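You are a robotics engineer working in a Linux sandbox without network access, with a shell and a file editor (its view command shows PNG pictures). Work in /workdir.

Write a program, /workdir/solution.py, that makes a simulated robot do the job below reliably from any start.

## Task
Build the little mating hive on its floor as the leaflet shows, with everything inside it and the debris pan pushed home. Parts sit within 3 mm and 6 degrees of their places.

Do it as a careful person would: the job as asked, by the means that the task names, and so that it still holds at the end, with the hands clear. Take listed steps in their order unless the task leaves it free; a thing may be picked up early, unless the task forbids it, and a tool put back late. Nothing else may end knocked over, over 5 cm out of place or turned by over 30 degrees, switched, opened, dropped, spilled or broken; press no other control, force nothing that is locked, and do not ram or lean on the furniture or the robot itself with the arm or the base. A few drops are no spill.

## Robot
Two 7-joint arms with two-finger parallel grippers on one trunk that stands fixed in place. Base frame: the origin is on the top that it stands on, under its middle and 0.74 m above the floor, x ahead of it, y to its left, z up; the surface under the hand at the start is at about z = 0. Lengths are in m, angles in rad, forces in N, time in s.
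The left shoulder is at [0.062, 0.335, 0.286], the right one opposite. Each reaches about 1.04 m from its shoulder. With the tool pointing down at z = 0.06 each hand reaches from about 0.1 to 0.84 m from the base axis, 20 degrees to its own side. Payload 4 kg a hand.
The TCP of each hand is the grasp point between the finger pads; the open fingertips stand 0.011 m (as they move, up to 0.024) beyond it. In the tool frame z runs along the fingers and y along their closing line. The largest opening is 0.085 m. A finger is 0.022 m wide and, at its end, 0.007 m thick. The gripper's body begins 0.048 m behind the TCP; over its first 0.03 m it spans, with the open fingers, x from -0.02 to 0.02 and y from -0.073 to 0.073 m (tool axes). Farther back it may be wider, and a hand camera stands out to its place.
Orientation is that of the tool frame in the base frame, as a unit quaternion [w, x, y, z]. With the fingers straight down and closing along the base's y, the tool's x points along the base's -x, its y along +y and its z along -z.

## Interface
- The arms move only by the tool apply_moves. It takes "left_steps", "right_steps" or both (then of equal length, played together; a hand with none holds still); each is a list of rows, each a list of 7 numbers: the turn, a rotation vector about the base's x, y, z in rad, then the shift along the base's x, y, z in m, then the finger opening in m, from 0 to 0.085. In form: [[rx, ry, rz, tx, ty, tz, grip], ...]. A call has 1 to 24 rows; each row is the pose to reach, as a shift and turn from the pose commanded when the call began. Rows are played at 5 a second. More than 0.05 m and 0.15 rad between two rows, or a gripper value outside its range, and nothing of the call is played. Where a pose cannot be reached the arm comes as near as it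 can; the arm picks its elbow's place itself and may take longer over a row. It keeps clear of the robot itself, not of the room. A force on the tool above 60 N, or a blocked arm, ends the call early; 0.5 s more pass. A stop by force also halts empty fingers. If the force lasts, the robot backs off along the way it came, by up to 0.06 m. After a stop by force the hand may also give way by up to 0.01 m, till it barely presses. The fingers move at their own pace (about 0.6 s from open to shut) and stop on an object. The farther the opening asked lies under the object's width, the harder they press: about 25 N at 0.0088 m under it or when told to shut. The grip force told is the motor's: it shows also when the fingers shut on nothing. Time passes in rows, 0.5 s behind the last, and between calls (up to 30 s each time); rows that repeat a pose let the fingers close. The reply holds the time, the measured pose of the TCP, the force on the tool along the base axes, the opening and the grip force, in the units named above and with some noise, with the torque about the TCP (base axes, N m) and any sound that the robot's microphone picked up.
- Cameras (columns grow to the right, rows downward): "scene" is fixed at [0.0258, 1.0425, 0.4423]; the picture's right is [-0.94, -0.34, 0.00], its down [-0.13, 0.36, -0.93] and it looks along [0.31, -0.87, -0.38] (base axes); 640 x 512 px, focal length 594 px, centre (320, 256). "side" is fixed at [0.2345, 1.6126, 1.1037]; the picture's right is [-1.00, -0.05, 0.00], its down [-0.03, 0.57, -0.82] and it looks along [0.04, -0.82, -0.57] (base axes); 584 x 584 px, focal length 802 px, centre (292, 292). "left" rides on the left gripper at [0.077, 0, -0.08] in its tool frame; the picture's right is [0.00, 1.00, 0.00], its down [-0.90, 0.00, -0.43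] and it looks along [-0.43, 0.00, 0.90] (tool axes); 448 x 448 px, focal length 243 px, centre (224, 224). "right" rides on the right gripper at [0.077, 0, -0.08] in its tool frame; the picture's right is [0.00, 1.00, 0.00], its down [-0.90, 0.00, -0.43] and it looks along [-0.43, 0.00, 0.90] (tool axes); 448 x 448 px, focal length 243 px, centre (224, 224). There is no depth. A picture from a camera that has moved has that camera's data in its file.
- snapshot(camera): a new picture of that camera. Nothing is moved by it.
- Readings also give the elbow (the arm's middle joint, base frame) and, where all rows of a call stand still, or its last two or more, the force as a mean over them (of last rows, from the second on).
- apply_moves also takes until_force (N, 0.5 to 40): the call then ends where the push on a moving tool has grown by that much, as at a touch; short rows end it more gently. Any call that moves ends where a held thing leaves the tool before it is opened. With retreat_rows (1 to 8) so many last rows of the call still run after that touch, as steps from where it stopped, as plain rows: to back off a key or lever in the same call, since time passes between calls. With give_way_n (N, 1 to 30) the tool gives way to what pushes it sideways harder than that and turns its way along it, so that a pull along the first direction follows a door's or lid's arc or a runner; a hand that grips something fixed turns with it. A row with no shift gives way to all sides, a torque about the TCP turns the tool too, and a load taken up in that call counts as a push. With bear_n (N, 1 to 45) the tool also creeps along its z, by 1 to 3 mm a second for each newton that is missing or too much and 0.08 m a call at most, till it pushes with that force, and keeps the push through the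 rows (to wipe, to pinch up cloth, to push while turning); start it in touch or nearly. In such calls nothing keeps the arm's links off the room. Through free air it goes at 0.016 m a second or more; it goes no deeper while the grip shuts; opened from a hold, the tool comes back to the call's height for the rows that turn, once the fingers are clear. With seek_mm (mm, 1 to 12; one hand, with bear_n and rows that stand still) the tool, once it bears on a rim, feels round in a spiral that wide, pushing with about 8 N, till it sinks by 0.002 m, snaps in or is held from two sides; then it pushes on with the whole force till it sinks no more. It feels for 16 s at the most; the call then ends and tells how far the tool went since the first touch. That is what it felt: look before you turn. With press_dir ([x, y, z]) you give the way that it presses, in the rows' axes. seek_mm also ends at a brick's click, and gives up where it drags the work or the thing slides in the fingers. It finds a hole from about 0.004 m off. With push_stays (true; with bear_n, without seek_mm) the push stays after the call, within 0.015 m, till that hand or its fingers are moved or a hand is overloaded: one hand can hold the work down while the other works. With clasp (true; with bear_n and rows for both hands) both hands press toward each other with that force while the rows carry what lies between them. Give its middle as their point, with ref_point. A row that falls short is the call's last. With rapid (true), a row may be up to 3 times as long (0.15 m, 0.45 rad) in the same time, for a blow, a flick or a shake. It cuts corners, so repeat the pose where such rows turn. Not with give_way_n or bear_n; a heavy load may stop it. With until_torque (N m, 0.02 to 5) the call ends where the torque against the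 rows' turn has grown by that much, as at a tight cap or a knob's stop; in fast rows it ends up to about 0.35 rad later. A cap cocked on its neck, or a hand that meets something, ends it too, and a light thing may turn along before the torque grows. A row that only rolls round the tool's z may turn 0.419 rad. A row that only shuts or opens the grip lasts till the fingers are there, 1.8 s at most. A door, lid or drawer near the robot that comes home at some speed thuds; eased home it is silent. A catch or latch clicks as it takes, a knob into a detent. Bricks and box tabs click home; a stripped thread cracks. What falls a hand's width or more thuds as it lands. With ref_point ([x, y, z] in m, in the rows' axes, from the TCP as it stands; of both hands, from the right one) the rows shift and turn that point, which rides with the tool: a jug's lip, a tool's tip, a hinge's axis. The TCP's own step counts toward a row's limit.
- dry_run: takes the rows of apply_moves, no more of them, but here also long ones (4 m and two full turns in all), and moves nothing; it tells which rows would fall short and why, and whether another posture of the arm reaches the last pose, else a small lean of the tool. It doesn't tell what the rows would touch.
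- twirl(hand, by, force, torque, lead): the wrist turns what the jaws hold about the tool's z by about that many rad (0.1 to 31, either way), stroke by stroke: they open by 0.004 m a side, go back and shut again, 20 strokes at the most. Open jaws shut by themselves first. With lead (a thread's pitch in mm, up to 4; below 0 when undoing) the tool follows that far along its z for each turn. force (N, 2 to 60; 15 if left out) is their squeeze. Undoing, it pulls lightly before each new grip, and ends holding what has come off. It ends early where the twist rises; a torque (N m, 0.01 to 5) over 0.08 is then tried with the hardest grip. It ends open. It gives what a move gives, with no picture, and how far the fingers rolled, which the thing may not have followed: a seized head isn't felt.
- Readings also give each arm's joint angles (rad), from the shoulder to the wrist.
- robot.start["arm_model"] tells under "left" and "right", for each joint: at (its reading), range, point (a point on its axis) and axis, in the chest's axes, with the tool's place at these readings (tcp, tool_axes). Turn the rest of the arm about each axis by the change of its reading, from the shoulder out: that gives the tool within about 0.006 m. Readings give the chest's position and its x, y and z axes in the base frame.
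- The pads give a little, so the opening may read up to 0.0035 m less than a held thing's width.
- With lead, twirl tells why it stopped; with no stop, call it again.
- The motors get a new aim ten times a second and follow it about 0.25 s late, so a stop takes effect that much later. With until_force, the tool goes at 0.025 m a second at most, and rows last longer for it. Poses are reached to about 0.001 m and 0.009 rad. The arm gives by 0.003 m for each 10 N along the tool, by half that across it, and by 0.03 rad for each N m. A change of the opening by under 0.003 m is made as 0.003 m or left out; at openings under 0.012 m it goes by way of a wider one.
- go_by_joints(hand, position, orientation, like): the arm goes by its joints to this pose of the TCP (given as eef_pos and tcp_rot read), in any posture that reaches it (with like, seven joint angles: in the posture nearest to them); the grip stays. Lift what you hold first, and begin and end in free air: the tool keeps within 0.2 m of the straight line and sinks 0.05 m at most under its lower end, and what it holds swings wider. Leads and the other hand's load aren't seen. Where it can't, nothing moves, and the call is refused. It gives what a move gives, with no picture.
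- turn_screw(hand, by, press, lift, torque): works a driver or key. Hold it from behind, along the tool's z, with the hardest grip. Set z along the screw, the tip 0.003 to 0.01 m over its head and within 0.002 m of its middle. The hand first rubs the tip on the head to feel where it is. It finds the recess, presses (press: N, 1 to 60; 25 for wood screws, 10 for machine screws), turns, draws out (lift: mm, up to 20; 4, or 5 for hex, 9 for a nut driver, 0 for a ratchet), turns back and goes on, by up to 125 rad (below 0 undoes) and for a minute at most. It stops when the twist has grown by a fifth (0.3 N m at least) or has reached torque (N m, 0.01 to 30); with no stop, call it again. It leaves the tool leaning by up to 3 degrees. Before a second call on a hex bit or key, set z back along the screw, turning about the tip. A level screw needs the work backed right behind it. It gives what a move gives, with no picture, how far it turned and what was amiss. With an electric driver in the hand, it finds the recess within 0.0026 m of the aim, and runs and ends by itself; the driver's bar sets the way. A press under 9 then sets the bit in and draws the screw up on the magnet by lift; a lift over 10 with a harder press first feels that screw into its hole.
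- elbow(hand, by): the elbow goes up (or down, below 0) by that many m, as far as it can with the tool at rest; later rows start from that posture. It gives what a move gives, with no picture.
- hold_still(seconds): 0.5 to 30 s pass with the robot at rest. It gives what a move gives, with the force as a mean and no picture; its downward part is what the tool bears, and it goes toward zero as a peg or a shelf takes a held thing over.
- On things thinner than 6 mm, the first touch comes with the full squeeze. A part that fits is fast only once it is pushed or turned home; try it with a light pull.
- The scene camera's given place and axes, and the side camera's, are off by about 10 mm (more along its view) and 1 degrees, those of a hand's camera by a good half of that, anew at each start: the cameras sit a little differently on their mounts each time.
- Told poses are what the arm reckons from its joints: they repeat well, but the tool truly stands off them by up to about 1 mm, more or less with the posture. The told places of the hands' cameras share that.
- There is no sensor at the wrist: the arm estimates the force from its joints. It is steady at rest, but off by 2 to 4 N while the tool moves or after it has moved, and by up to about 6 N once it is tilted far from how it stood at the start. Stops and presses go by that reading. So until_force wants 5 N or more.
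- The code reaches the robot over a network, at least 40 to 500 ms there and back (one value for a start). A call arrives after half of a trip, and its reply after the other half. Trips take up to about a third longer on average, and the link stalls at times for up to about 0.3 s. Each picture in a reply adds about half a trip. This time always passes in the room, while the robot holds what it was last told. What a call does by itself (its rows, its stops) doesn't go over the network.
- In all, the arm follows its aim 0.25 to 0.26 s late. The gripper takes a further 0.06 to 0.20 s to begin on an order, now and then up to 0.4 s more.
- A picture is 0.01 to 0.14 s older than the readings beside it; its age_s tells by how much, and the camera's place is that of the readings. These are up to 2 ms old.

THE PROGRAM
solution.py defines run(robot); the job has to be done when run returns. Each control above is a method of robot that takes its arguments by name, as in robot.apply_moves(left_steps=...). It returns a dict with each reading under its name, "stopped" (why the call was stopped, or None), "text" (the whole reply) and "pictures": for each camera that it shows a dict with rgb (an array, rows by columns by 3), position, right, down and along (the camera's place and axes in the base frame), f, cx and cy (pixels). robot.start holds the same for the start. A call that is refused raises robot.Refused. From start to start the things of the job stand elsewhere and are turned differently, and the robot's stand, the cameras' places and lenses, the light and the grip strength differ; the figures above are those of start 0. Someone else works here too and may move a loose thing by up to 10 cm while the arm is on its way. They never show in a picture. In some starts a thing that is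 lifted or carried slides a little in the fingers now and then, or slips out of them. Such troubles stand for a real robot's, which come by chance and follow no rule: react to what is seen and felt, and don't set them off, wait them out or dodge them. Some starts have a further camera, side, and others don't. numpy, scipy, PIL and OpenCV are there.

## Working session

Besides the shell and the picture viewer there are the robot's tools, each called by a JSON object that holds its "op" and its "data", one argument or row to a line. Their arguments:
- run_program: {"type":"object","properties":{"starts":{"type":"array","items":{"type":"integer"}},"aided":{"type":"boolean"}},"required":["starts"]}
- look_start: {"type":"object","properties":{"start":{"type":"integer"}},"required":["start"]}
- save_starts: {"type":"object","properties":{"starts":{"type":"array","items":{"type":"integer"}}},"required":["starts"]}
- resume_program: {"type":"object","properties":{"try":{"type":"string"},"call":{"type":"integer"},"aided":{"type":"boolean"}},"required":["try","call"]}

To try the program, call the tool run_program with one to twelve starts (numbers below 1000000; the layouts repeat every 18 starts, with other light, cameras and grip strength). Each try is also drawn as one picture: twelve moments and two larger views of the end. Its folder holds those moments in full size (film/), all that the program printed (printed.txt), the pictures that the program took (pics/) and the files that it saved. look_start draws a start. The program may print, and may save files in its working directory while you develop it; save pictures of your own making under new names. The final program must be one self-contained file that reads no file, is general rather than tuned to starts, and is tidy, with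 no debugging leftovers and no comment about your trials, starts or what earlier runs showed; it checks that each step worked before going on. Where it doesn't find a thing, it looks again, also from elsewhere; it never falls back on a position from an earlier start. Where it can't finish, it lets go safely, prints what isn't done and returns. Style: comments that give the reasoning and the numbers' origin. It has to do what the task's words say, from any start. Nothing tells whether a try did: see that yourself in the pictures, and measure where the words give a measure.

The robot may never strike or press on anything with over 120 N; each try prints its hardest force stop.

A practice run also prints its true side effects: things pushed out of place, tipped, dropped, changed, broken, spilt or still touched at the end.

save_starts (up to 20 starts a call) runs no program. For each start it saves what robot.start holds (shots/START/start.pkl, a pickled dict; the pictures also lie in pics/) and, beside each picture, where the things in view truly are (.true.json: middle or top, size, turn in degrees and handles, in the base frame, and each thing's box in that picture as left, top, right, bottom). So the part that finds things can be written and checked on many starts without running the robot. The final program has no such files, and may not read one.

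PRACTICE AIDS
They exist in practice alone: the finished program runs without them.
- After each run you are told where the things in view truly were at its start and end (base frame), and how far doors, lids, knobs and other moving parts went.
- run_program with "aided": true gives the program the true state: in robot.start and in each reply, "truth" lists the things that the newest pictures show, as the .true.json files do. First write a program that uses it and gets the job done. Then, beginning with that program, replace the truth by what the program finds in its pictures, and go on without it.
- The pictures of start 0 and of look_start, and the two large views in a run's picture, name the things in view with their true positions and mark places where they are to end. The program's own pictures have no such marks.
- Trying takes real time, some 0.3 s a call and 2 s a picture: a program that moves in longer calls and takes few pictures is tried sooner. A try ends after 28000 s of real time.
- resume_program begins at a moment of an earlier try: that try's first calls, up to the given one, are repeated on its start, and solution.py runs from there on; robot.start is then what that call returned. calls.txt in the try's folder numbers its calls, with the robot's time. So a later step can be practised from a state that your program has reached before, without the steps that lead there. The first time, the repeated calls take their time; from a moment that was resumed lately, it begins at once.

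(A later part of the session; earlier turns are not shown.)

```bash
cd /workdir; cat src/f_planning.py
```

```text
# ----------------------------------------------------------------------------
# Planning: room to move, grasps, postures and routes.
# ----------------------------------------------------------------------------
NO_BALLS = np.zeros((0, 4))
AMPLE = 0.05
WIDE = 0.085
SWIVELS = np.array([0, -0.3, 0.3, -0.65, 0.65, -1.0, 1.0])


def room_from_things(balls, things, table=True):
    """For each set of balls, how near it comes to the things or the table (AMPLE at most)."""
    flat_list = balls.reshape(-1, 4)
    undersides = flat_list[:, 2] - flat_list[:, 3]
    gaps = np.minimum(undersides, AMPLE) if table else np.full(len(undersides), AMPLE)
    for thing in things:
        T, shape = thing.T, thing.shape
        near = np.flatnonzero(undersides < thing.middle()[2] + abs(T[2, :3]) @ shape.half + AMPLE)
        local = (flat_list[near, :3] - T[:3, 3]) @ T[:3, :3]
        close = (np.maximum(abs(local - shape.middle) - shape.half, 0) ** 2).sum(1) < (flat_list[near, 3] + AMPLE) ** 2
        near = near[close]
        gaps[near] = np.minimum(gaps[near], shape.distance(local[close]) - flat_list[near, 3])
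    return gaps.reshape(balls.shape[:-1]).min(-1)


def room_from_balls(balls, others):
    """For each set of balls, how near it comes to other balls (one set for all, or one for each)."""
    balls, others = np.float32(balls), np.float32(others)
    a, b = balls[..., :3], others[..., :3]
    squares = (a * a).sum(-1)[..., None] + (b * b).sum(-1)[..., None, :] - 2 * a @ b.swapaxes(-1, -2)
    return (np.sqrt(abs(squares)) - balls[..., 3:] - others[..., None, :, 3]).min((-1, -2))


def placed(tools, balls):
    """The balls of a tool frame at each of these poses."""
    centres = balls[:, :3] @ tools[..., :3, :3].swapaxes(-1, -2) + tools[..., None, :3, 3]
    return np.concatenate([centres, np.broadcast_to(balls[:, 3:], (*centres.shape[:-1], 1))], -1)


def raised(T, heights):
    return shifted(T, np.outer(heights, EZ))


class Space:
    """The room that one arm has among some things and the rest of the robot.

    The limbs' shapes and paths are less exactly known than the hand's, so they are
    given 8 mm more from things; the robot itself is given 18 mm more, since
    it refuses to come closer than about 15 mm to itself.
    """

    def __init__(self, arm, things, others, gap, load=NO_BALLS):
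        self.arm, self.things, self.gap, self.load = arm, things, gap, load
        self.others = np.vstack([TRUNK_BALLS, others])

    def room(self, q, hand_too=True):
        out, carriers = [np.zeros(0)], self.arm.carriers
        column, upper, limbs = (carriers == 0).sum(), (carriers <= 1).sum(), len(carriers)
        for i in range(0, len(q), 200):
            balls = self.arm.balls(q[i:i + 200], self.gap, self.load)
            from_robot = np.minimum(room_from_balls(balls[:, column:], self.others),
                                    room_from_balls(balls[:, (carriers <= 3).sum():], balls[:, :upper]))
            from_things = room_from_things(balls[:, column:limbs], self.things) - 8 * MM
            if hand_too:
                from_things = np.minimum(from_things, room_from_things(balls[:, limbs:], self.things))
            out.append(np.minimum(from_robot - 18 * MM, from_things))
        return np.concatenate(out)

    def postures(self, lines, hand_too=False):
        """For each line of tool poses: the best postures along it, and what they cost (inf: none).

        Dear are a swung elbow, little room, joints near their stops, and a stretched
        elbow or wrist, where small steps of the tool ask for large ones of the joints.
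        """
        count, length = lines.shape[:2]
        best, costs = np.zeros((count, length, 7)), np.full(count, np.inf)
        for swivel in SWIVELS:
            todo = np.flatnonzero(costs > abs(swivel) + 0.15)
            if len(todo) == 0:
                break
            q, good = self.arm.solve(lines[todo], swivel)
            q, good = q.reshape(-1, length, 7), good.reshape(-1, length).all(1)
            good &= (abs(np.diff(q, axis=1)) < 1.5).all((1, 2))
            todo, q = todo[good], q[good]
            room = self.room(q.reshape(-1, 7), hand_too).reshape(-1, length).min(1)
            cost = (abs(swivel) + 40 * (0.03 - room).clip(0) + np.where(room > 0.012 * hand_too, 0, np.inf)
                    + 5 * (0.25 - self.arm.slack(q).min(1)).clip(0) + 3 * (0.6 - q[..., 3].min(1)).clip(0)
                    + 4 * (0.35 - abs(q[..., 5]).min(1)).clip(0))
            better = cost < costs[todo]
            best[todo[better]], costs[todo[better]] = q[better], cost[better]
        return best, costs

    def route(self, start, goal, lean=np.pi):
        """Postures that lead from start to goal by straight moves of the joints, or None.

        lean is how far a load may tip on the way.  20 mm of room are wanted, except
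        near the ends, and less is put up with only if there is no such way.
        """
        ends = np.array([start, goal])
        end_rooms = self.room(ends)
        uprights = self.arm.links(ends)[:, 7, 2, :3]

        def passable(q, spare=0.0):
            tools = self.arm.links(q)[:, 7]
            needed = np.minimum(wanted + spare, (np.minimum(end_rooms, 0.01) - MM + 0.15 * travels(q[:, None] - ends)).min(1))
            level = (tools[:, 2, :3] @ uprights.T).max(1) > math.cos(lean + math.acos(min(1, uprights[0] @ uprights[1])) / 2) - (lean > 2)
            return level & (self.room(q) >= needed)

        upright = uprights[0] if lean < np.pi / 2 else None
        for wanted, find_stops in ((0.02, lambda: ends[:0]),
                                   (0.02, lambda: self.by_places(ends, 60, 0.08, upright, passable)),
                                   (0.012, lambda: self.by_places(ends, 200, 0.14, upright, passable)),
                                   (0.012, lambda: self.explored(ends, passable)),
                                   (0.005, lambda: self.by_places(ends, 400, 0.2, upright, passable)),
                                   (0.005, lambda: self.explored(ends, passable))):
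            route = shortest(np.vstack([ends, find_stops()]), passable)
            if route:
                return route
        return None

    def by_places(self, ends, count, spread, upright, passable):
        """Free postures that lie aside from the straight way between the ends, above it, or drawn in
        toward the column.  If a direction in the tool is given, that stands upright in them."""
        straight = ends[0] + DICE.uniform(-0.3, 1.3, (count, 1)).clip(0, 1) * (ends[1] - ends[0])
        tools, (aside, above, inward) = self.arm.links(straight)[:, 7], DICE.uniform(0, 1, (3, count, 1))
        tools[:, :3, 3] += (aside * DICE.normal(0, spread, (count, 3)) + above * (0.15 + spread) * EZ
                            + inward ** 2 * 0.6 * (self.arm.shoulder - tools[:, :3, 3]) * [1, 1, 0])
        if upright is not None:
            tools[:, :3, :3] = Rotation.from_rotvec(np.cross(tools[:, :3, :3] @ upright, EZ)).as_matrix() @ tools[:, :3, :3]
        q, good = self.arm.settle(straight + DICE.normal(0, spread, (count, 7)) * [2, 0, 2, 0, 0, 0, 0], tools, 10)
        q = q[good & (self.arm.slack(q) > 0.1)]
        return q[passable(q, 5 * MM)]

    def explored(self, ends, passable):
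        """The postures of a way that is found by growing a tree from either end till the two meet."""
        count, strides = 24, np.arange(1, 13)[:, None] * 0.012
        nodes, parents, sides = ends, np.array([0, 1]), np.array([0, 1])
        for side in [0, 1] * 100:
            own, other = np.flatnonzero(sides == side), np.flatnonzero(sides != side)
            # A third of the shoots aim at the other tree, a third high up, and a third anywhere near.
            targets = DICE.choice(other[-count:], count // 3)
            aims = np.vstack([nodes[targets], crooks(count // 3), nodes[DICE.choice(own, count // 3)] + DICE.normal(0, 0.3, (count // 3, 7))])
            aims[count // 3:] = aims[count // 3:].clip(self.arm.low + 0.1, self.arm.high - 0.1)
            roots = own[travels(aims[:, None] - nodes[own]).argmin(1)]
            ways = (aims - nodes[roots])[:, None]
            shoots = nodes[roots, None] + ways * (strides / (travels(ways)[..., None] + 1e-9)).clip(0, 1)
            lengths = passable(shoots.reshape(-1, 7), MM).reshape(count, -1).cumprod(1).sum(1)
            tips, grown = shoots[np.arange(count), lengths - 1], lengths > 0
            for i in np.flatnonzero(grown & (travels(tips - aims) < 1e-6))[:1]:
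                if i < len(targets):
                    path = {roots[i], targets[i]}
                    while not path >= set(parents[list(path)]):
                        path.update(parents[list(path)])
                    return nodes[list(path - {0, 1})]
            nodes, parents, sides = np.vstack([nodes, tips[grown]]), np.r_[parents, roots[grown]], np.r_[sides, sides[roots[grown]]]
        return ends[:0]


def shortest(nodes, passable):
    """The shortest way from the first posture to the second over any of the others, or None.

    The moves of the shortest way are tried, and what proves blocked is struck out.
    """
    # Each stop on the way costs as much as 0.15 m of travel.
    lengths, checked = travels(nodes[:, None] - nodes) + 0.15, set()
    for _ in range(600):
        distances, previous = dijkstra(lengths, directed=False, indices=1, return_predecessors=True)
        if np.isinf(distances[0]):
            break
        path = [0]
        while path[-1] != 1:
            path.append(previous[path[-1]])
        for a, b in set(itertools.pairwise(path)) - checked:
            q = on_the_way(nodes[[a, b]], 0.015)
            if not (passable(q[len(q) // 12::6]).all() and passable(q).all()):
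                lengths[a, b] = lengths[b, a] = np.inf
                break
            checked.add((a, b))
        else:
            return list(nodes[path[1:]])
    return None


def crooks(count):
    """Postures, drawn at random, with the arm raised into a crook over its own column."""
    azimuth, lean, forearm, roll = DICE.uniform([-2.2, -0.7, 0.7, -2.5], [1.6, 0.4, 1.3, 2.5], (count, 4)).T
    return np.c_[azimuth, lean, 0 * lean, forearm - lean, 0 * lean, np.full(count, 1.7), roll]


# About how far the hand's outermost parts move for each radian of each joint.
LEVERS = np.array([0.7, 0.7, 0.5, 0.55, 0.35, 0.35, 0.15])


def travels(changes):
    """About how far the hand moves for these changes of the posture."""
    return np.linalg.norm(changes * LEVERS, axis=-1)


def on_the_way(route, spacing):
    """Postures all along a route, so close that no part of the arm goes farther than the spacing between two."""
    return np.vstack([a + steps(abs(b - a) @ LEVERS, spacing)[:, None] * (b - a) for a, b in itertools.pairwise(route)])


class Grasp:
    """The tool's pose in a thing's frame, the width that the jaws close on, a cost, and
    whether the open jaws come and go straight along the fingers rather than from above."""

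    def __init__(self, tool, width, cost=0.0, straight=False):
        self.tool, self.width, self.cost, self.straight = tool, width, cost, straight


def way_off(tools, straight):
    """The direction in which the open jaws leave: always in the pads' plane, and the more
    along the fingers the more level that lies."""
    y, z = tools[..., :3, 1], tools[..., :3, 2]
    return unit(np.where(np.array(straight)[..., None], -z, EZ - y[..., 2:] * y - abs(y[..., 2:]) * z))


def open_hand(gap):
    return np.vstack([HAND_BALLS, finger_balls(min(gap, WIDE))])


def grasps(centres, across, width, beyond, cost=0.0):
    """Grasps from every side round the line on which the jaws close, with the camera either way.

    The pads meet the thing at one of the centres (mm) and the fingertips reach beyond it
    by one of these lengths; the earlier a centre is named and the longer the length, the better.
    """
    found = []
    for (i, centre), extra in itertools.product(enumerate(centres), beyond):
        for pitch, sign in itertools.product(np.radians(np.arange(0, 360, 12)), (1, -1)):
            y = sign * unit(across)
            z = turn(y * pitch) @ (-EZ if abs(y[2]) < 0.9 else EX)
            tool = pose(np.array(centre) * MM + z * (extra * MM - fingertip(width * MM)), np.array([np.cross(y, z), y, z]).T)
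            found.append(Grasp(tool, width * MM, cost + 0.5 * ((i + 1) // 2) + 75 * MM * (beyond[0] - extra)))
    return found


def along(centre, axis, *offsets):
    """The centre, and the places either way from it along an axis."""
    return [centre] + [centre + sign * offset * axis for offset in offsets for sign in (1, -1)]


CORNERS = list(itertools.product((1, -1), repeat=2))
GRASPS = {
    FLOOR: sum((grasps([(94.5 * a, 58 * b, 108)], EX, 25, [17]) + grasps([(98 * a, 54.5 * b, 108)], EY, 25, [17], 0.5) for a, b in CORNERS), []),
    # Jaws that close along the pan keep it from swinging down about its knob.
    PAN: grasps([(0, -73, 21)], EY, 16, [8]) + grasps([(0, -78.5, 18)], EX, 16, [10, 4], 1.5),
    FEEDER: grasps(along((0, 0, 66), EY, 22), EX, 45, [14]),
    CANDY: grasps([(0, 0, 29)], EX, 32, [5]) + grasps([(0, 0, 29)], EY, 72, [5], 1.0),
    END_WALL: grasps(along((0, 0, 91), EX, 24), EY, 8, [17, 8]),
    ENTRANCE_WALL: grasps(along((0, 0, 91), EX, 24), EY, 8, [17, 8]),
    SIDE_WALL: grasps(along((0, 0, 85), EX, 40), EY, 8, [15, 6]),
    EXCLUDER: grasps(along((0, 0, 94), EY, 25), EX, 6, [9, 4]),
    BLOCK: grasps(along((0, 0, 17), EX, 4, 7.5), EY, 50, [7, 3]) + grasps(along((0, 0, 16), EY, 14), EX, 12, [7, 2]),
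    FRAME: grasps(along((0, 0, 82), EY, 25), EX, 18, [12, 8, 4]),
    # The crown board hangs level from its middle batten only; the others serve to fetch it from afar.
    CROWN: (grasps(along((0, 0, 16), EY, 20, 36), EX, 14, [7, 3])
            + sum((grasps([(82 * a, 36 * b, 17.5)], EX, 14, [5], 9.0) for a, b in CORNERS), [])),
    CELL: sum((grasps([(0, 0, 38)], turn(EZ * angle) @ EX, 21.6, [4]) for angle in np.radians(np.arange(0, 180, 15))), []),
    ROOF: grasps(along((0, 0, 48), EX, 16), EY, 14, [8, 3]) + grasps([(0, 0, 48)], EX, 60, [8, 3], 0.7),
}


def bite(shape, tools, width):
    """For each tool pose in the shape's frame: on how many square millimetres both pads lie on it."""
    x, back = np.mgrid[-10:11:2, 1:26:2].reshape(2, -1) * MM
    pads = np.array([np.c_[x, np.full(len(x), side * (width / 2 - 0.8 * MM)), fingertip(width) - back, 0 * x] for side in (1, -1)])
    points = placed(tools[:, None], pads.reshape(-1, 4))[..., :3]
    return 4 * (shape.distance(points.reshape(-1, 3)) == 0).reshape(-1, 2, len(x)).all(1).sum(1)


@functools.cache
def pinches(shape):
    """Grasps drawn at random on any two opposite faces, for a part that lies any way.

    They are the dearer the less of the pads is used and the farther the part's middle lies from them.
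    """
    boxes = np.flatnonzero(~shape.round) if shape is not FLOOR else []
    # On its broad side the feeder just fits between the jaws, from bottom to rim.
    found = grasps([(14, 0, 40), (-14, 0, 40)], EZ, 80, [12], 4.0) if shape is FEEDER else []
    found = [grasp for grasp in found if grasp.tool[0, 2] * grasp.tool[0, 3] < -0.8 * abs(grasp.tool[0, 3])]
    if shape is CELL:
        # Stood on its cap, the cell can be had from aslant only by the cap's upper edge.
        return [Grasp(shifted(grasp.tool, -5 * MM * EZ), grasp.width, 2.0) for grasp in GRASPS[CELL] if grasp.tool[2, 2] > 0]
    alone, count = [Thing("part", shape, np.eye(4))], 8000
    for i, j, axis in itertools.product(boxes, boxes, range(3)):
        low, high = np.maximum(shape.low[i], shape.low[j]), np.minimum(shape.high[i], shape.high[j])
        width, across = shape.high[j, axis] - shape.low[i, axis], np.eye(3)[axis]
        low[axis] = high[axis] = shape.low[i, axis] + width / 2
        if not 0 < width < 0.075 or (high > low).sum() < 2:
            continue
        y = DICE.choice([1, -1], (count, 1)) * across
        z = spins(across, np.radians(DICE.choice(np.r_[0:360:15, 0:360:45, 0:360:90], count))) @ np.roll(across, 1)
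        x = np.cross(y, z)
        tips = DICE.uniform(low, high, (count, 3)) + DICE.uniform(0, 12 * MM, (count, 1)) * z + DICE.uniform(-9 * MM, 9 * MM, (count, 1)) * x
        # The tips' corners stop 1.6 mm short of the far side, on which the part may be lying.
        beyond = (tips - shape.middle) * np.sign(z) + 11 * MM * abs(x) - shape.half + 1.6 * MM
        tips -= beyond.clip(0) * np.sign(z) * (abs(z) > 0.45)
        tools = poses_of(np.stack([x, y, z], 2), tips - fingertip(width) * z)
        tools = tools[room_from_things(placed(tools, finger_balls(width + 4 * MM)), alone, False) > MM][:1200]
        tools = tools[room_from_things(placed(tools, HAND_BALLS), alone, False) > 4 * MM]
        areas, tips = bite(shape, tools, width), tools[:, :3, 3] + fingertip(width) * tools[:, :3, 2]
        costs = 2 + (250 - areas).clip(0) / 60 + 25 * np.linalg.norm(np.cross(tips - shape.middle, across), axis=1)
        found += [Grasp(tools[k], width, costs[k], True) for k in np.flatnonzero(areas > 45)[:int(120 + 4000 * (high - low).sum())]]
    return found


def push(pitch, sign):
    """Nearly shut fingers, 3 mm over the pan's tab and 4 mm behind its knob."""
    gap, y, z = 5 * MM, sign * EX, turn(EX * pitch) @ -EZ
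    tips = [(0, back * MM, (6 + 11 * abs(math.sin(pitch))) * MM) for back in range(-130, -80)]
    tools = np.array([pose(tip - z * fingertip(gap), np.array([np.cross(y, z), y, z]).T) for tip in tips])
    knob = Thing("knob", Shape(rod(0, -73, 8, (3, 28), RED)), np.eye(4))
    return Grasp(tools[room_from_things(placed(tools, finger_balls(gap)), [knob], False) > 4 * MM][-1], gap)


PUSHES = [push(pitch, sign) for pitch in np.radians(np.arange(-48, 49, 12)) for sign in (1, -1)]
# Nearly shut fingers, lengthwise in the feeder, 5 mm over the candy.
PRESSES = [Grasp(pose(EZ * (CANDY.most[2] + 5 * MM + fingertip(5 * MM)), np.diag([-sign, sign, -1])), 5 * MM) for sign in (1, -1)]
```

```bash
cd /workdir; cat src/g_robot.py; grep -n "NOTE" src/*.py | wc -l
```

```text
# ----------------------------------------------------------------------------
# The robot.
# ----------------------------------------------------------------------------

class Trouble(Exception):
    """A step didn't work out; it may be tried afresh."""
    tries = 1


class Impasse(Trouble):
    """A long search, for a thing or for a way, has ended with nothing; it counts as several tries."""
    tries = 5


class Hand:
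    """One arm with its gripper and camera: the last readings, and what it was last told."""

    def __init__(self, name, start):
        self.name, self.arm, self.camera = name, Arm(start, name), Camera()
        self.read(start)
        self.aim, self.grip, self.load, self.grasp = self.T, WIDE, None, None

    def read(self, reply):
        w, x, y, z = reply[self.name + "_tcp_rot"]
        self.T = pose(reply[self.name + "_eef_pos"], Rotation.from_quat([x, y, z, w]).as_matrix())
        self.q = np.array(reply[self.name + "_joint angles"])
        self.gap = min(reply[self.name + "_finger_gap"], WIDE)
        self.force = np.array(reply[self.name + "_ft_force"])

    def holds(self):
        """Whether the jaws rest on a thing of the expected width; the pads give by up to 3.5 mm."""
        return max(self.grasp.width - 4 * MM, self.grip + 0.4 * MM) < self.gap < self.grasp.width + 2.5 * MM

    def take_over(self, thing):
        thing.fix_to(self)
        self.load = thing

    def hand_over(self, carrier):
        if self.load:
            self.load.fix_to(carrier)
        self.load = None

    def pads(self):
        """The frame between the pads, 8 mm from their ends, with its z as near to straight down as a slide can go."""
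        return self.T @ pose(EZ * (fingertip(self.gap) - 8 * MM), turn(EY * math.atan2(-self.T[2, 0], -self.T[2, 2])))

    def square_load(self, free=(0, 1, 0, 0, 0, 1)):
        """The jaws centre and square what they hold: it can only swing between the pads and slide down."""
        pads, gripped = self.pads(), self.T @ inverse(self.grasp.tool)
        motion = inverse(pads) @ self.load.T @ inverse(gripped) @ pads
        self.load.T = pads @ nudge(np.r_[turn_of(motion), motion[:3, 3]] * free) @ inverse(pads) @ gripped

    def grasp_as_it_is(self):
        return Grasp(inverse(self.load.at), self.grasp.width, 0, self.grasp.straight)

    def bite(self):
        return bite(self.load.shape, inverse(self.load.at)[None], self.grasp.width)[0]

    def load_balls(self):
        return NO_BALLS if self.load is None else placed(self.load.at, self.load.shape.balls)

    def balls(self, loaded=False):
        return self.arm.balls(self.q, self.gap, self.load_balls() if loaded else NO_BALLS)[0]

    def column(self):
        """The part of the arm that can't get out of the way."""
        return self.arm.limbs[self.arm.carriers == 0]


class Rig:
    """Moves and pictures, planned against the world."""

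    def __init__(self, robot, world):
        self.robot, self.world = robot, world
        self.hands = [Hand(name, robot.start) for name in HANDS]

    def other(self, hand):
        return self.hands[hand is self.hands[0]]

    def call(self, control, **arguments):
        """Call the robot; tells why the call was stopped, if it was."""
        try:
            reply = getattr(self.robot, control)(**arguments)
        except self.robot.Refused as refusal:
            raise Trouble(f"the robot refused a move ({refusal})") from None
        for hand in self.hands:
            hand.read(reply)
        return reply["stopped"]

    def line(self, hand, goal, row=0.02, grip=None, hold=0, **guard):
        """Move the tool straight to the goal in rows of this length; tells whether it was stopped."""
        hand.grip = hand.grip if grip is None else float(np.clip(grip, 0, WIDE))
        distance, angle = apart(hand.aim, goal)
        count = max(1, math.ceil(distance / row), math.ceil(angle / (4 * row)))
        way = [between(hand.aim, goal, min(1, (i + 1) / count)) for i in range(count + hold)]
        for i in range(0, len(way), 24):
            rows = [[*turn_of(T[:3, :3] @ hand.aim[:3, :3].T).tolist(), *(T - hand.aim)[:3, 3].tolist(), hand.grip] for T in way[i:i + 24]]
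            stopped = self.call("apply_moves", **{hand.name + "_steps": rows}, **guard)
            hand.aim = way[i:i + 24][-1]
            # After a stop, or short of a pose, the next rows count from where the tool is.
            if stopped or apart(hand.aim, hand.T)[0] > 8 * MM:
                hand.aim = hand.T
                return stopped or "fell short"
        return None

    def home_in(self, hand, goal, points, along):
        """Bring the tool to the goal so that these points of it lie right, seen along a direction.

        The arm reaches a pose only to 1 mm and half a degree, but tells where it is to
        0.1 mm: so it is aimed off by what it missed till that is under 0.25 mm.
        """
        aim = goal
        for _ in range(7):
            self.line(hand, aim, hold=2)
            misses = carry(hand.T, points) - carry(goal, points)
            worst = np.linalg.norm(np.cross(misses, along), axis=1).max()
            NOTE("   home_in", worst * 1000, turn_of(hand.T[:3, :3] @ goal[:3, :3].T) * 1000)
            if worst < 0.25 * MM:
                break
            middle = pose(carry(aim, points.mean(0)))
            aim = middle @ nudge(-0.6 * np.r_[turn_of(hand.T[:3, :3] @ goal[:3, :3].T), misses.mean(0)]) @ inverse(middle) @ aim

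    def rise(self, hand, height):
        """Go straight up till the TCP is at least this high."""
        if hand.aim[2, 3] < height - MM:
            self.line(hand, shifted(hand.aim, EZ * (height - hand.aim[2, 3])))

    def jaws(self, hand, opening):
        self.line(hand, hand.aim, grip=opening, hold=2)

    def space(self, hand, without=(), whole=True):
        """The hand's space, with the other arm as it stands or (not whole) taken to give way."""
        other = self.other(hand)
        things = [thing for thing in self.world.scene + self.world.unseen
                  if thing not in without and not (hand.load and hand.load in (thing, thing.on))]
        return Space(hand.arm, things, other.balls(True) if whole else other.column(), hand.gap, hand.load_balls())

    def swing(self, hand, goal):
        """Go by the joints, in pieces short enough for the robot: it lets the tool stray
        0.2 m from the straight line and sink 0.05 m under its lower end."""
        q = np.linspace(hand.q, goal, 21)
        tools = hand.arm.links(q)[:, 7]
        places = tools[:, :3, 3]
        if (np.linalg.norm(places - np.linspace(places[0], places[-1], 21), axis=1).max() > 0.13
                or places[:, 2].min() < places[[0, -1], 2].min() - 0.03):
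            self.swing(hand, q[10])
            return self.swing(hand, goal)
        x, y, z, w = Rotation.from_matrix(tools[-1, :3, :3]).as_quat().tolist()
        try:
            stopped = self.call("go_by_joints", hand=hand.name, position=places[-1].tolist(), orientation=[w, x, y, z], like=goal.tolist())
            hand.aim = hand.T if stopped else tools[-1]
        except Trouble:
            # Where the robot finds no way it is led: by halves, and the last short piece in rows.
            if abs(goal - hand.q).max() > 0.25:
                self.swing(hand, q[10])
                return self.swing(hand, goal)
            stopped = self.line(hand, tools[-1])
        if stopped:
            raise Trouble(f"the {hand.name} arm was stopped on its way ({stopped})")

    def travel(self, hand, goal, opening=None):
        """Bring the arm to a posture by a free route; the other arm gives way if it must.

        The jaws are set to the opening before that if they have room, else afterwards.
        """
        if opening is not None:
            space = self.space(hand)
            space.gap = opening
            if space.room(hand.q[None]) < 0.01:
                self.travel(hand, goal)
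            self.jaws(hand, opening)
        if abs(hand.q - goal).max() < 0.01:
            return
        # A large part that is tipped may swing round in the jaws.
        lean = 0.45 if hand.load and hand.load.shape.radius > 0.05 else np.pi
        self.make_way(hand, goal[None])
        route = self.space(hand).route(hand.q, goal, lean)
        if route is None:
            wished = self.space(hand, whole=False).route(hand.q, goal, lean)
            if wished and self.make_way(hand, on_the_way([hand.q, *wished], 0.1)):
                route = self.space(hand).route(hand.q, goal, lean)
        if route is None:
            raise Trouble(f"no free route for the {hand.name} arm")
        for posture in route:
            self.swing(hand, posture)

    def make_way(self, hand, postures):
        """Have the other arm keep 50 mm off these postures, if it is empty; tells whether it moved."""
        other, fixed = self.other(hand), len(hand.column())
        needed = hand.arm.balls(postures, WIDE, hand.load_balls())[:, fixed:]
        if other.load or room_from_balls(needed, other.balls()[fixed:]).min() > 0.05:
            return False
        return self.park(other, needed.reshape(-1, 4))

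    def park(self, hand, keep_off=NO_BALLS):
        """Raise the arm into a crook over its own column, as near as may be; tells whether it moved."""
        q, space, keep_off = crooks(300), self.space(hand), np.vstack([keep_off, TRUNK_BALLS])
        off = [room_from_balls(balls[len(hand.column()):], keep_off) for balls in hand.arm.balls(q, hand.gap)]
        room = np.minimum(space.room(q), np.array(off) - 0.04)
        for goal in q[np.argsort(travels(q - hand.q) + 100 * (0.03 - room).clip(0))][:4]:
            route = space.route(hand.q, goal)
            with contextlib.suppress(Trouble):
                for posture in route or []:
                    self.swing(hand, posture)
                if route:
                    return True
        return False

    def picture(self, hand):
        """A picture from the hand's camera, once the arm has come to rest."""
        self.call("hold_still", seconds=0.5)
        picture = self.robot.snapshot(camera=hand.name)["pictures"][hand.name]
        return View(picture, hand.camera, np.vstack([POLE_BALLS] + [h.balls() for h in self.hands]))

    def look(self, *wishes):
        """A picture from a camera aimed as wished, or None."""
        hand = self.aim_camera(*wishes)
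        return hand and self.picture(hand)

    def aim_camera(self, points, distance, hands=None, dislike=None, keep_off=NO_BALLS):
        """Bring a camera to where it sees these points from about that far; tells its hand, or None.

        dislike(directions) is an added cost for each direction from the points to the camera.
        """
        target = points.mean(0)
        directions = np.array([turn(EZ * azimuth) @ turn(-EY * elevation) @ EX
                               for azimuth in np.radians(np.arange(0, 360, 30)) for elevation in np.radians([20, 35, 50, 65, 80])])
        cameras, costs = [], []
        for direction, extra in zip(directions, dislike(directions) if dislike else 1 - directions[:, 2]):
            for farther in 1, 1.5:
                eye = target + farther * distance * direction
                hidden = np.any([t.shape.hits(carry(inverse(t.T), eye), (points - eye) @ t.T[:3, :3]) < 0.97 for t in self.world.scene], 0)
                side = unit(np.cross(direction, EZ))
                for roll in np.radians(np.arange(0, 360, 45)):
                    # Aimed 12 degrees off, the points show in the upper part, clear of the fingers.
                    cameras.append(pose(eye, np.array([side, np.cross(side, direction), -direction]).T @ turn(EZ * roll) @ turn(-EX * 0.2)))
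                    costs.append(extra + 4 * hidden.mean() + 2 * (farther - 1))
        tools, costs = np.array(cameras) @ inverse(MOUNT), np.array(costs)
        tools, costs = tools[tools[:, 2, 2] < 0], costs[tools[:, 2, 2] < 0]
        choices = []
        for hand in hands or [h for h in self.hands if h.load is None]:
            space = self.space(hand, whole=self.other(hand).load is not None)
            space.others = np.vstack([space.others, keep_off])
            cheap = np.argsort(costs)[:400]
            q, posture_costs = space.postures(tools[cheap, None], hand_too=True)
            q, total = q[:, 0], costs[cheap] + posture_costs + 0.5 * travels(q[:, 0] - hand.q)
            for i in np.argsort(total)[:25]:
                if np.isfinite(total[i]):
                    eye = (tools[cheap[i]] @ MOUNT)[:3, 3]
                    sight = chain(target, eye + 0.1 * unit(target - eye), 0.01)
                    body = np.vstack([hand.arm.balls(q[i], hand.gap)[0, :len(hand.arm.limbs)], space.others])
                    choices.append((total[i] + 3 * (room_from_balls(sight, body) < -0.005), hand, q[i]))
        for _, hand, posture in sorted(choices, key=lambda choice: choice[0])[:4]:
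            try:
                self.travel(hand, posture)
            except Trouble:
                continue
            return hand
        return None
27
```

```bash
cd /workdir; cat src/h_transfer.py
```

```text
# ----------------------------------------------------------------------------
# The leaflet's steps.
# ----------------------------------------------------------------------------
class Step:
    """How one part goes into a seat, given in the frame of a thing of the shape `on` (None: the table).

    turns: in how many ways round it fits.  entry: how many mm above the seat the close fit
    begins.  drop: how many mm above the seat it is let go, where the fingers can't follow.
    free: the places (mm from the seat) by which it comes, the nearest first.
    """

    def __init__(self, shape, seat, on=FLOOR, turns=2, entry=0, drop=0, free=None):
        self.shape, self.seat, self.on, self.entry, self.drop = shape, seat, on, entry, drop
        self.seats = [seat @ flat(0, 0, 2 * np.pi * i / turns) for i in range(turns)]
        # The part is lined up 4 mm over a close fit, or 12 mm over the table.  It comes there from 25 mm over the pins.
        free = free or [EZ * (max(159 - seat[2, 3] / MM, entry + 25) if on in (FLOOR, None) else entry + 55)]
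        self.offsets = np.array([EZ * drop, EZ * entry, EZ * (entry + 4 if entry else 12), *free]) * MM
        # The corners of the part that go in first.
        corners = shape.middle + shape.half * np.array(list(itertools.product((1, -1), repeat=3)))
        self.corners = corners[np.argsort(corners @ seat[2, :3])[:4]]

    def ways(self, frame):
        """For each way round: the part's poses from where it is let go out to free air."""
        return [frame @ np.array([shifted(seat, by) for by in self.offsets]) for seat in self.seats]


def seat(x, y, z, yaw=0.0):
    return flat(x * MM, y * MM, yaw, z * MM)


def set_down(part, at, host=None):
    """The step that puts the part on the table, or between the 22 mm pegs of its rack."""
    rolls = part.shape is CELL and abs(at[2, 2]) < 0.9
    return Step(part.shape, at, host and host.shape, turns=8 if rolls else 1, entry=22 if host else 0)


# The pan is set down 8 mm before its slot, lifted till its nose is 10 mm inside, and pushed home.
PAN_BEFORE = Step(PAN, seat(0, -130, 0), turns=1, free=[(0, -8, 45)])
PAN_STARTED, PAN_HOME = seat(0, -111.7, 4), seat(0, -9.5, 4)
PAN_IN = Step(PAN, PAN_HOME, turns=1)
CANDY_IN = Step(CANDY, seat(0, 0, 2), FEEDER, entry=78, drop=56)
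# The leaflet's order.  The seats are the middles of the grooves, pockets and notches.
STEPS = [
    PAN_BEFORE,
    Step(FEEDER, seat(58.4, 0, DECK), entry=4),
    CANDY_IN,
    Step(END_WALL, seat(98, 0, DECK, np.pi / 2), entry=100),
    Step(ENTRANCE_WALL, seat(-98, 0, DECK, np.pi / 2), entry=100),
    Step(SIDE_WALL, seat(0, 58, DECK), turns=1, entry=100),
    Step(SIDE_WALL, seat(0, -58, DECK), turns=1, entry=100),
    Step(EXCLUDER, seat(23.9, 0, DECK), entry=10),
    # Its pocket lies only 3 mm off the entrance wall, so the block comes in from outside.
    Step(BLOCK, seat(-111, 0, DECK), entry=4, free=[(-20, 0, 35), (-20, 0, 80)]),
    *(Step(FRAME, seat(x, 0, EAVES - 10 - 77), entry=10, drop=2.5) for x in (-0.1, -33.2, -66.1)),
    Step(CROWN, seat(0, 0, EAVES), turns=1, entry=8),
    Step(CELL, seat(-49.6, 0, 6 - 31), CROWN, turns=6, entry=31, drop=5),
    Step(ROOF, seat(0, 0, 117), entry=31),
]

# ----------------------------------------------------------------------------
# Choosing how a thing is taken from one place to another.
# ----------------------------------------------------------------------------
# How one grasp works out at one place: the arm's postures (with the open hand drawn
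# back, then along the way), the opening of the jaws there, and the cost.
Fit = collections.namedtuple("Fit", "way postures opening cost")
Transfer = collections.namedtuple("Transfer", "hand grasp take give cost")

# By how much the jaws open wider than the thing, with what that costs: to come down
# round a thing takes more room than to let go of it.
TO_TAKE = (24 * MM, 0), (14 * MM, 0.4), (8 * MM, 1.2)
TO_GIVE = (12 * MM, 0), (6 * MM, 0.2), (3.5 * MM, 0.6)


def fits(rig, hand, part, way, choices, margins, standing_at=None, least=0.0):
    """Those of the grasps that work all along a way of the part's poses, each with its Fit.

    The way starts where the part rests; the open hand is drawn back from there as far as the way rises.
    least is the room that the fingers must have; under 5 mm costs a little, under 1.5 mm much.
    """
    choices = list(choices)
    if not choices:
        return {}
    tools = way @ np.array([grasp.tool for grasp in choices])[:, None]
    widths = np.array([grasp.width for grasp in choices])
    leans = np.arccos(np.clip(-tools[:, 0, 2, 2], -1, 1))
    costs = np.where(leans < 1.75, (leans / 0.55) ** 2, np.inf)
    space = rig.space(hand, [part], whole=False)
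    space.load, space.gap = NO_BALLS, WIDE / 2
    resting = Thing(part.name, part.shape, way[0] if standing_at is None else standing_at)
    backs = np.array([0, 0.012, 0.025, 0.05, 0.08, (way[-1] - way[0])[2, 3]])
    drawn_back = shifted(tools[:, :1], backs[:, None] * way_off(tools[:, 0], [grasp.straight for grasp in choices])[:, None])
    openings = np.zeros(len(choices))
    for width in np.unique(widths):
        these = np.flatnonzero((widths == width) & np.isfinite(costs))
        if len(these) == 0:
            continue
        above = drawn_back[these]
        closed = np.minimum.reduce([
            room_from_things(placed(tools[these], finger_balls(width)), space.things).min(1),
            room_from_things(placed(np.hstack([above, tools[these]]), HAND_BALLS), space.things).min(1) - 2 * MM,
            room_from_things(placed(above, HAND_BALLS), [resting]).min(1) - 2 * MM])
        best = np.full(len(these), np.inf)
        for margin, cost in margins:
            todo = np.flatnonzero((best > cost + 0.3) & (closed > least))
            opening = min(width + margin, WIDE)
            balls = placed(above[todo], finger_balls(opening))
            room = np.minimum(room_from_things(balls, space.things).min(1), closed[todo])
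            # Beside the thing itself the open fingers have only the room that their opening gives.
            feasible = (room > least) & (room_from_things(balls, [resting]).min(1) > MM)
            total = np.where(feasible, cost + 150 * (5 * MM - room).clip(0) + 2000 * (1.5 * MM - room).clip(0), np.inf)
            openings[these[todo[total < best[todo]]]] = opening
            best[todo] = np.minimum(best[todo], total)
        costs[these] += best
    good = np.flatnonzero(np.isfinite(costs))
    postures, arm_costs = space.postures(np.hstack([drawn_back[good, -1:], tools[good]]))
    return {choices[i]: Fit(way, q, openings[i], costs[i] + cost)
            for i, q, cost in zip(good, postures, arm_costs) if np.isfinite(cost)}


def cheapest(tables):
    """For each grasp the best of its fits in several tables, each table with an added cost."""
    best = {}
    for table, extra in tables:
        for grasp, found in table.items():
            if grasp not in best or found.cost + extra < best[grasp].cost:
                best[grasp] = found._replace(cost=found.cost + extra)
    return best


def takings(rig, hand, part, at, choices):
    """Those of the grasps by which the hand can pick the part up from a pose.

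    It is lifted clear of everything (150 mm) if the arm reaches that far, else of the
    racks' pegs.  A light thing that lies at the end of the arm's reach may also be met
    askew, since the closing jaws square it up.
    """
    high = fits(rig, hand, part, raised(at, [0, 0.07, 0.15]), choices, TO_TAKE)
    rest = [grasp for grasp in choices if grasp not in high]
    tables = [(high, 0), (fits(rig, hand, part, raised(at, [0, 0.05]), rest, TO_TAKE), 0.8)]
    if part.shape in (BLOCK, CANDY) and not any(table for table, _ in tables):
        for askew in np.linspace(-0.55, 0.55, 12):
            way = raised(pose(at[:3, 3], turn(EZ * askew) @ at[:3, :3]), [0, 0.05])
            tables.append((fits(rig, hand, part, way, GRASPS[part.shape], [(45 * MM, 0), (30 * MM, 0.3)], at), 1 + 4 * abs(askew)))
    return cheapest(tables)


def givings(rig, hand, part, ways, choices, **limits):
    """Those of the grasps by which the hand can bring the part to the end of one of these ways."""
    return cheapest([(fits(rig, hand, part, way, choices, TO_GIVE, **limits), 0) for way in ways])


def best_transfer(rig, part, ways, takes):
    """The best way to bring the part along one of these ways, given each hand's takings; or None."""
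    found = []
    for hand, take in takes.items():
        for grasp, give in givings(rig, hand, part, ways, take).items():
            swing = travels(take[grasp].postures[-1] - give.postures[-1])
            found.append(Transfer(hand, grasp, take[grasp], give, grasp.cost + take[grasp].cost + give.cost + 0.2 * swing))
    return min(found, key=lambda transfer: transfer.cost, default=None)


# From hand to hand: the jaws open this much wider than the part, and come and go along
# the fingers by these stages.  One such change is reckoned as dear as one by way of the table.
PASSING_MARGIN = 14 * MM
PASSING_BACKS = shifted(np.eye(4), -np.outer([0, 0.02, 0.045, 0.08], EZ))
PASSING_COST = 7


def relays(shape, held, choices):
    """Those of the grasps by which a second hand can take a part out of the held grasp, each with its cost."""
    def balls(grasps):
        return np.array([placed(grasp.tool @ PASSING_BACKS, open_hand(grasp.width + PASSING_MARGIN)) for grasp in grasps])

    # Hands that point within 60 degrees of the same way are in each other's way.
    choices = [grasp for grasp in choices if grasp.tool[:3, 2] @ held.tool[:3, 2] < 0.5]
    if not choices:
        return {}
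    coming, going = balls(choices), balls([held])[0]
    rooms = np.minimum(room_from_balls(coming, going[0]).min(1), room_from_balls(coming[:, 0], going.reshape(-1, 4)))
    free = room_from_things(coming, [Thing("part", shape, np.eye(4))], False).min(1) > MM
    return {grasp: PASSING_COST + grasp.cost + 200 * max(0, 0.03 - room)
            for grasp, room, clear in zip(choices, rooms, free) if clear and room > 8 * MM}


def onward(shape, held, theirs, mine=None):
    """Costs and grasps for the other hand, best first, that lead on from the held grasp to the
    seat: to one of their givings, or failing that to any pinch and back to one of mine."""
    options = [(cost + theirs[grasp].cost, grasp) for grasp, cost in relays(shape, held, theirs).items()]
    if mine and not options:
        between = relays(shape, held, DICE.permutation(pinches(shape))[:150])
        for grasp in sorted(between, key=between.get)[:15]:
            options += [(between[grasp] + cost, grasp) for cost, _ in onward(shape, grasp, mine)[:1]]
    return sorted(options, key=lambda option: option[0])


def meeting(rig, hand, grasp):
    """Postures, as near and as drawn back, for the hand and for the other one that is to take its load by this grasp; or None.

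    The part is shown high over the table between the arms, with no hand pointing upward
    or toward its own shoulder, and hanging so that it has little cause to swing between any pads.
    """
    part, hands, count = hand.load, (hand, rig.other(hand)), 4000
    R = Rotation.random(count, DICE).as_matrix()
    middles = DICE.uniform([0.28, -0.15, 0.28], [0.52, 0.15, 0.42], (count, 3))
    tools = poses_of(R, middles - R @ part.shape.middle) @ np.array([inverse(part.at), grasp.tool])[:, None]
    costs = 0.5 * np.arccos(R[:, 2] @ part.T[2, :3])
    for one, T in zip(hands, tools):
        outward, lever = unit((middles - one.arm.shoulder) * [1, 1, 0]), middles - T[:, :3, 3]
        costs += 2 * (T[:, 2, 2] + 0.4).clip(0) + (0.3 - (T[:, :3, 2] * outward).sum(1)).clip(0) + 40 * abs(np.cross(lever, T[:, :3, 1])[:, 2])
    tools, costs, postures = tools[:, np.argsort(costs)[:120]], np.sort(costs)[:120], []
    for one, T in zip(hands, tools):
        q, arm_costs = rig.space(one, [part], whole=False).postures(T[:, None] @ PASSING_BACKS[[0, -1]], hand_too=True)
        costs += arm_costs
        postures.append(q)
    for i in np.argsort(costs)[:np.isfinite(costs).sum()]:
        first, second = (one.arm.balls(q[i], WIDE / 2) for one, q in zip(hands, postures))
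        limbs = len(hand.arm.limbs)
        if min(room_from_balls(a[:, :limbs], b.reshape(-1, 4)).min() for a, b in ((first, second), (second, first))) > 0.03:
            return postures[0][i], postures[1][i]
    return None


def reach_cost(rig, points):
    """For points on the table: how far each is outside the ring round an arm's column in
    which that arm works easily from above; summed over the arms, with the better one doubled."""
    spans = np.array([np.linalg.norm(points[..., :2] - hand.arm.shoulder[:2], axis=-1) for hand in rig.hands])
    outside = (0.30 - spans).clip(0) + (spans - 0.62).clip(0)
    return outside.sum(0) + outside.min(0)


def free_places(rig, rest, balls, others, wanted, turns):
    """This resting pose and others like it on a 25 mm grid, at which these balls of a thing lie
    on the table and touch nothing, with a cost that grows as room and reach fall short."""
    grid = np.mgrid[0.1:0.8:0.025, -0.5:0.5:0.025].reshape(2, -1).T
    poses = np.tile([flat(0, 0, yaw - yaw_of(rest)) @ rest for yaw in np.arange(turns) * 2 * np.pi / turns], (len(grid), 1, 1))
    poses[:, :2, 3] = np.repeat(grid, turns, 0)
    poses = np.vstack([[rest], poses])
    poses = poses[reach_cost(rig, poses[:, :3, 3]) < 0.45]
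    robot = np.vstack([POLE_BALLS] + [hand.column() for hand in rig.hands])
    costs = []
    for i in range(0, len(poses), 500):
        spread = placed(poses[i:i + 500], balls)
        room = np.minimum(room_from_things(spread, others, table=False), room_from_balls(spread, robot) - 0.02)
        on_table = rig.world.on_table(spread[..., :2].reshape(-1, 2), 0.01).reshape(len(spread), -1).all(1)
        costs.append(np.where(on_table & (room > 6 * MM), 3 * (1 - room / wanted).clip(0) ** 2, np.inf)
                     + 10 * reach_cost(rig, spread).mean(1))
    costs = np.concatenate(costs)
    return poses[np.isfinite(costs)], costs[np.isfinite(costs)]


def spread_out(poses, costs):
    """The poses, cheapest first, leaving out those within 60 mm and 35 degrees of a cheaper one."""
    poses = poses[np.argsort(costs)]
    while len(poses):
        yield poses[0]
        far = np.linalg.norm(poses[:, :2, 3] - poses[0, :2, 3], axis=1) > 0.06
        poses = poses[far | ((poses[:, :3, :3] * poses[0, :3, :3]).sum((1, 2)) < 1 + 2 * math.cos(0.6))]
```

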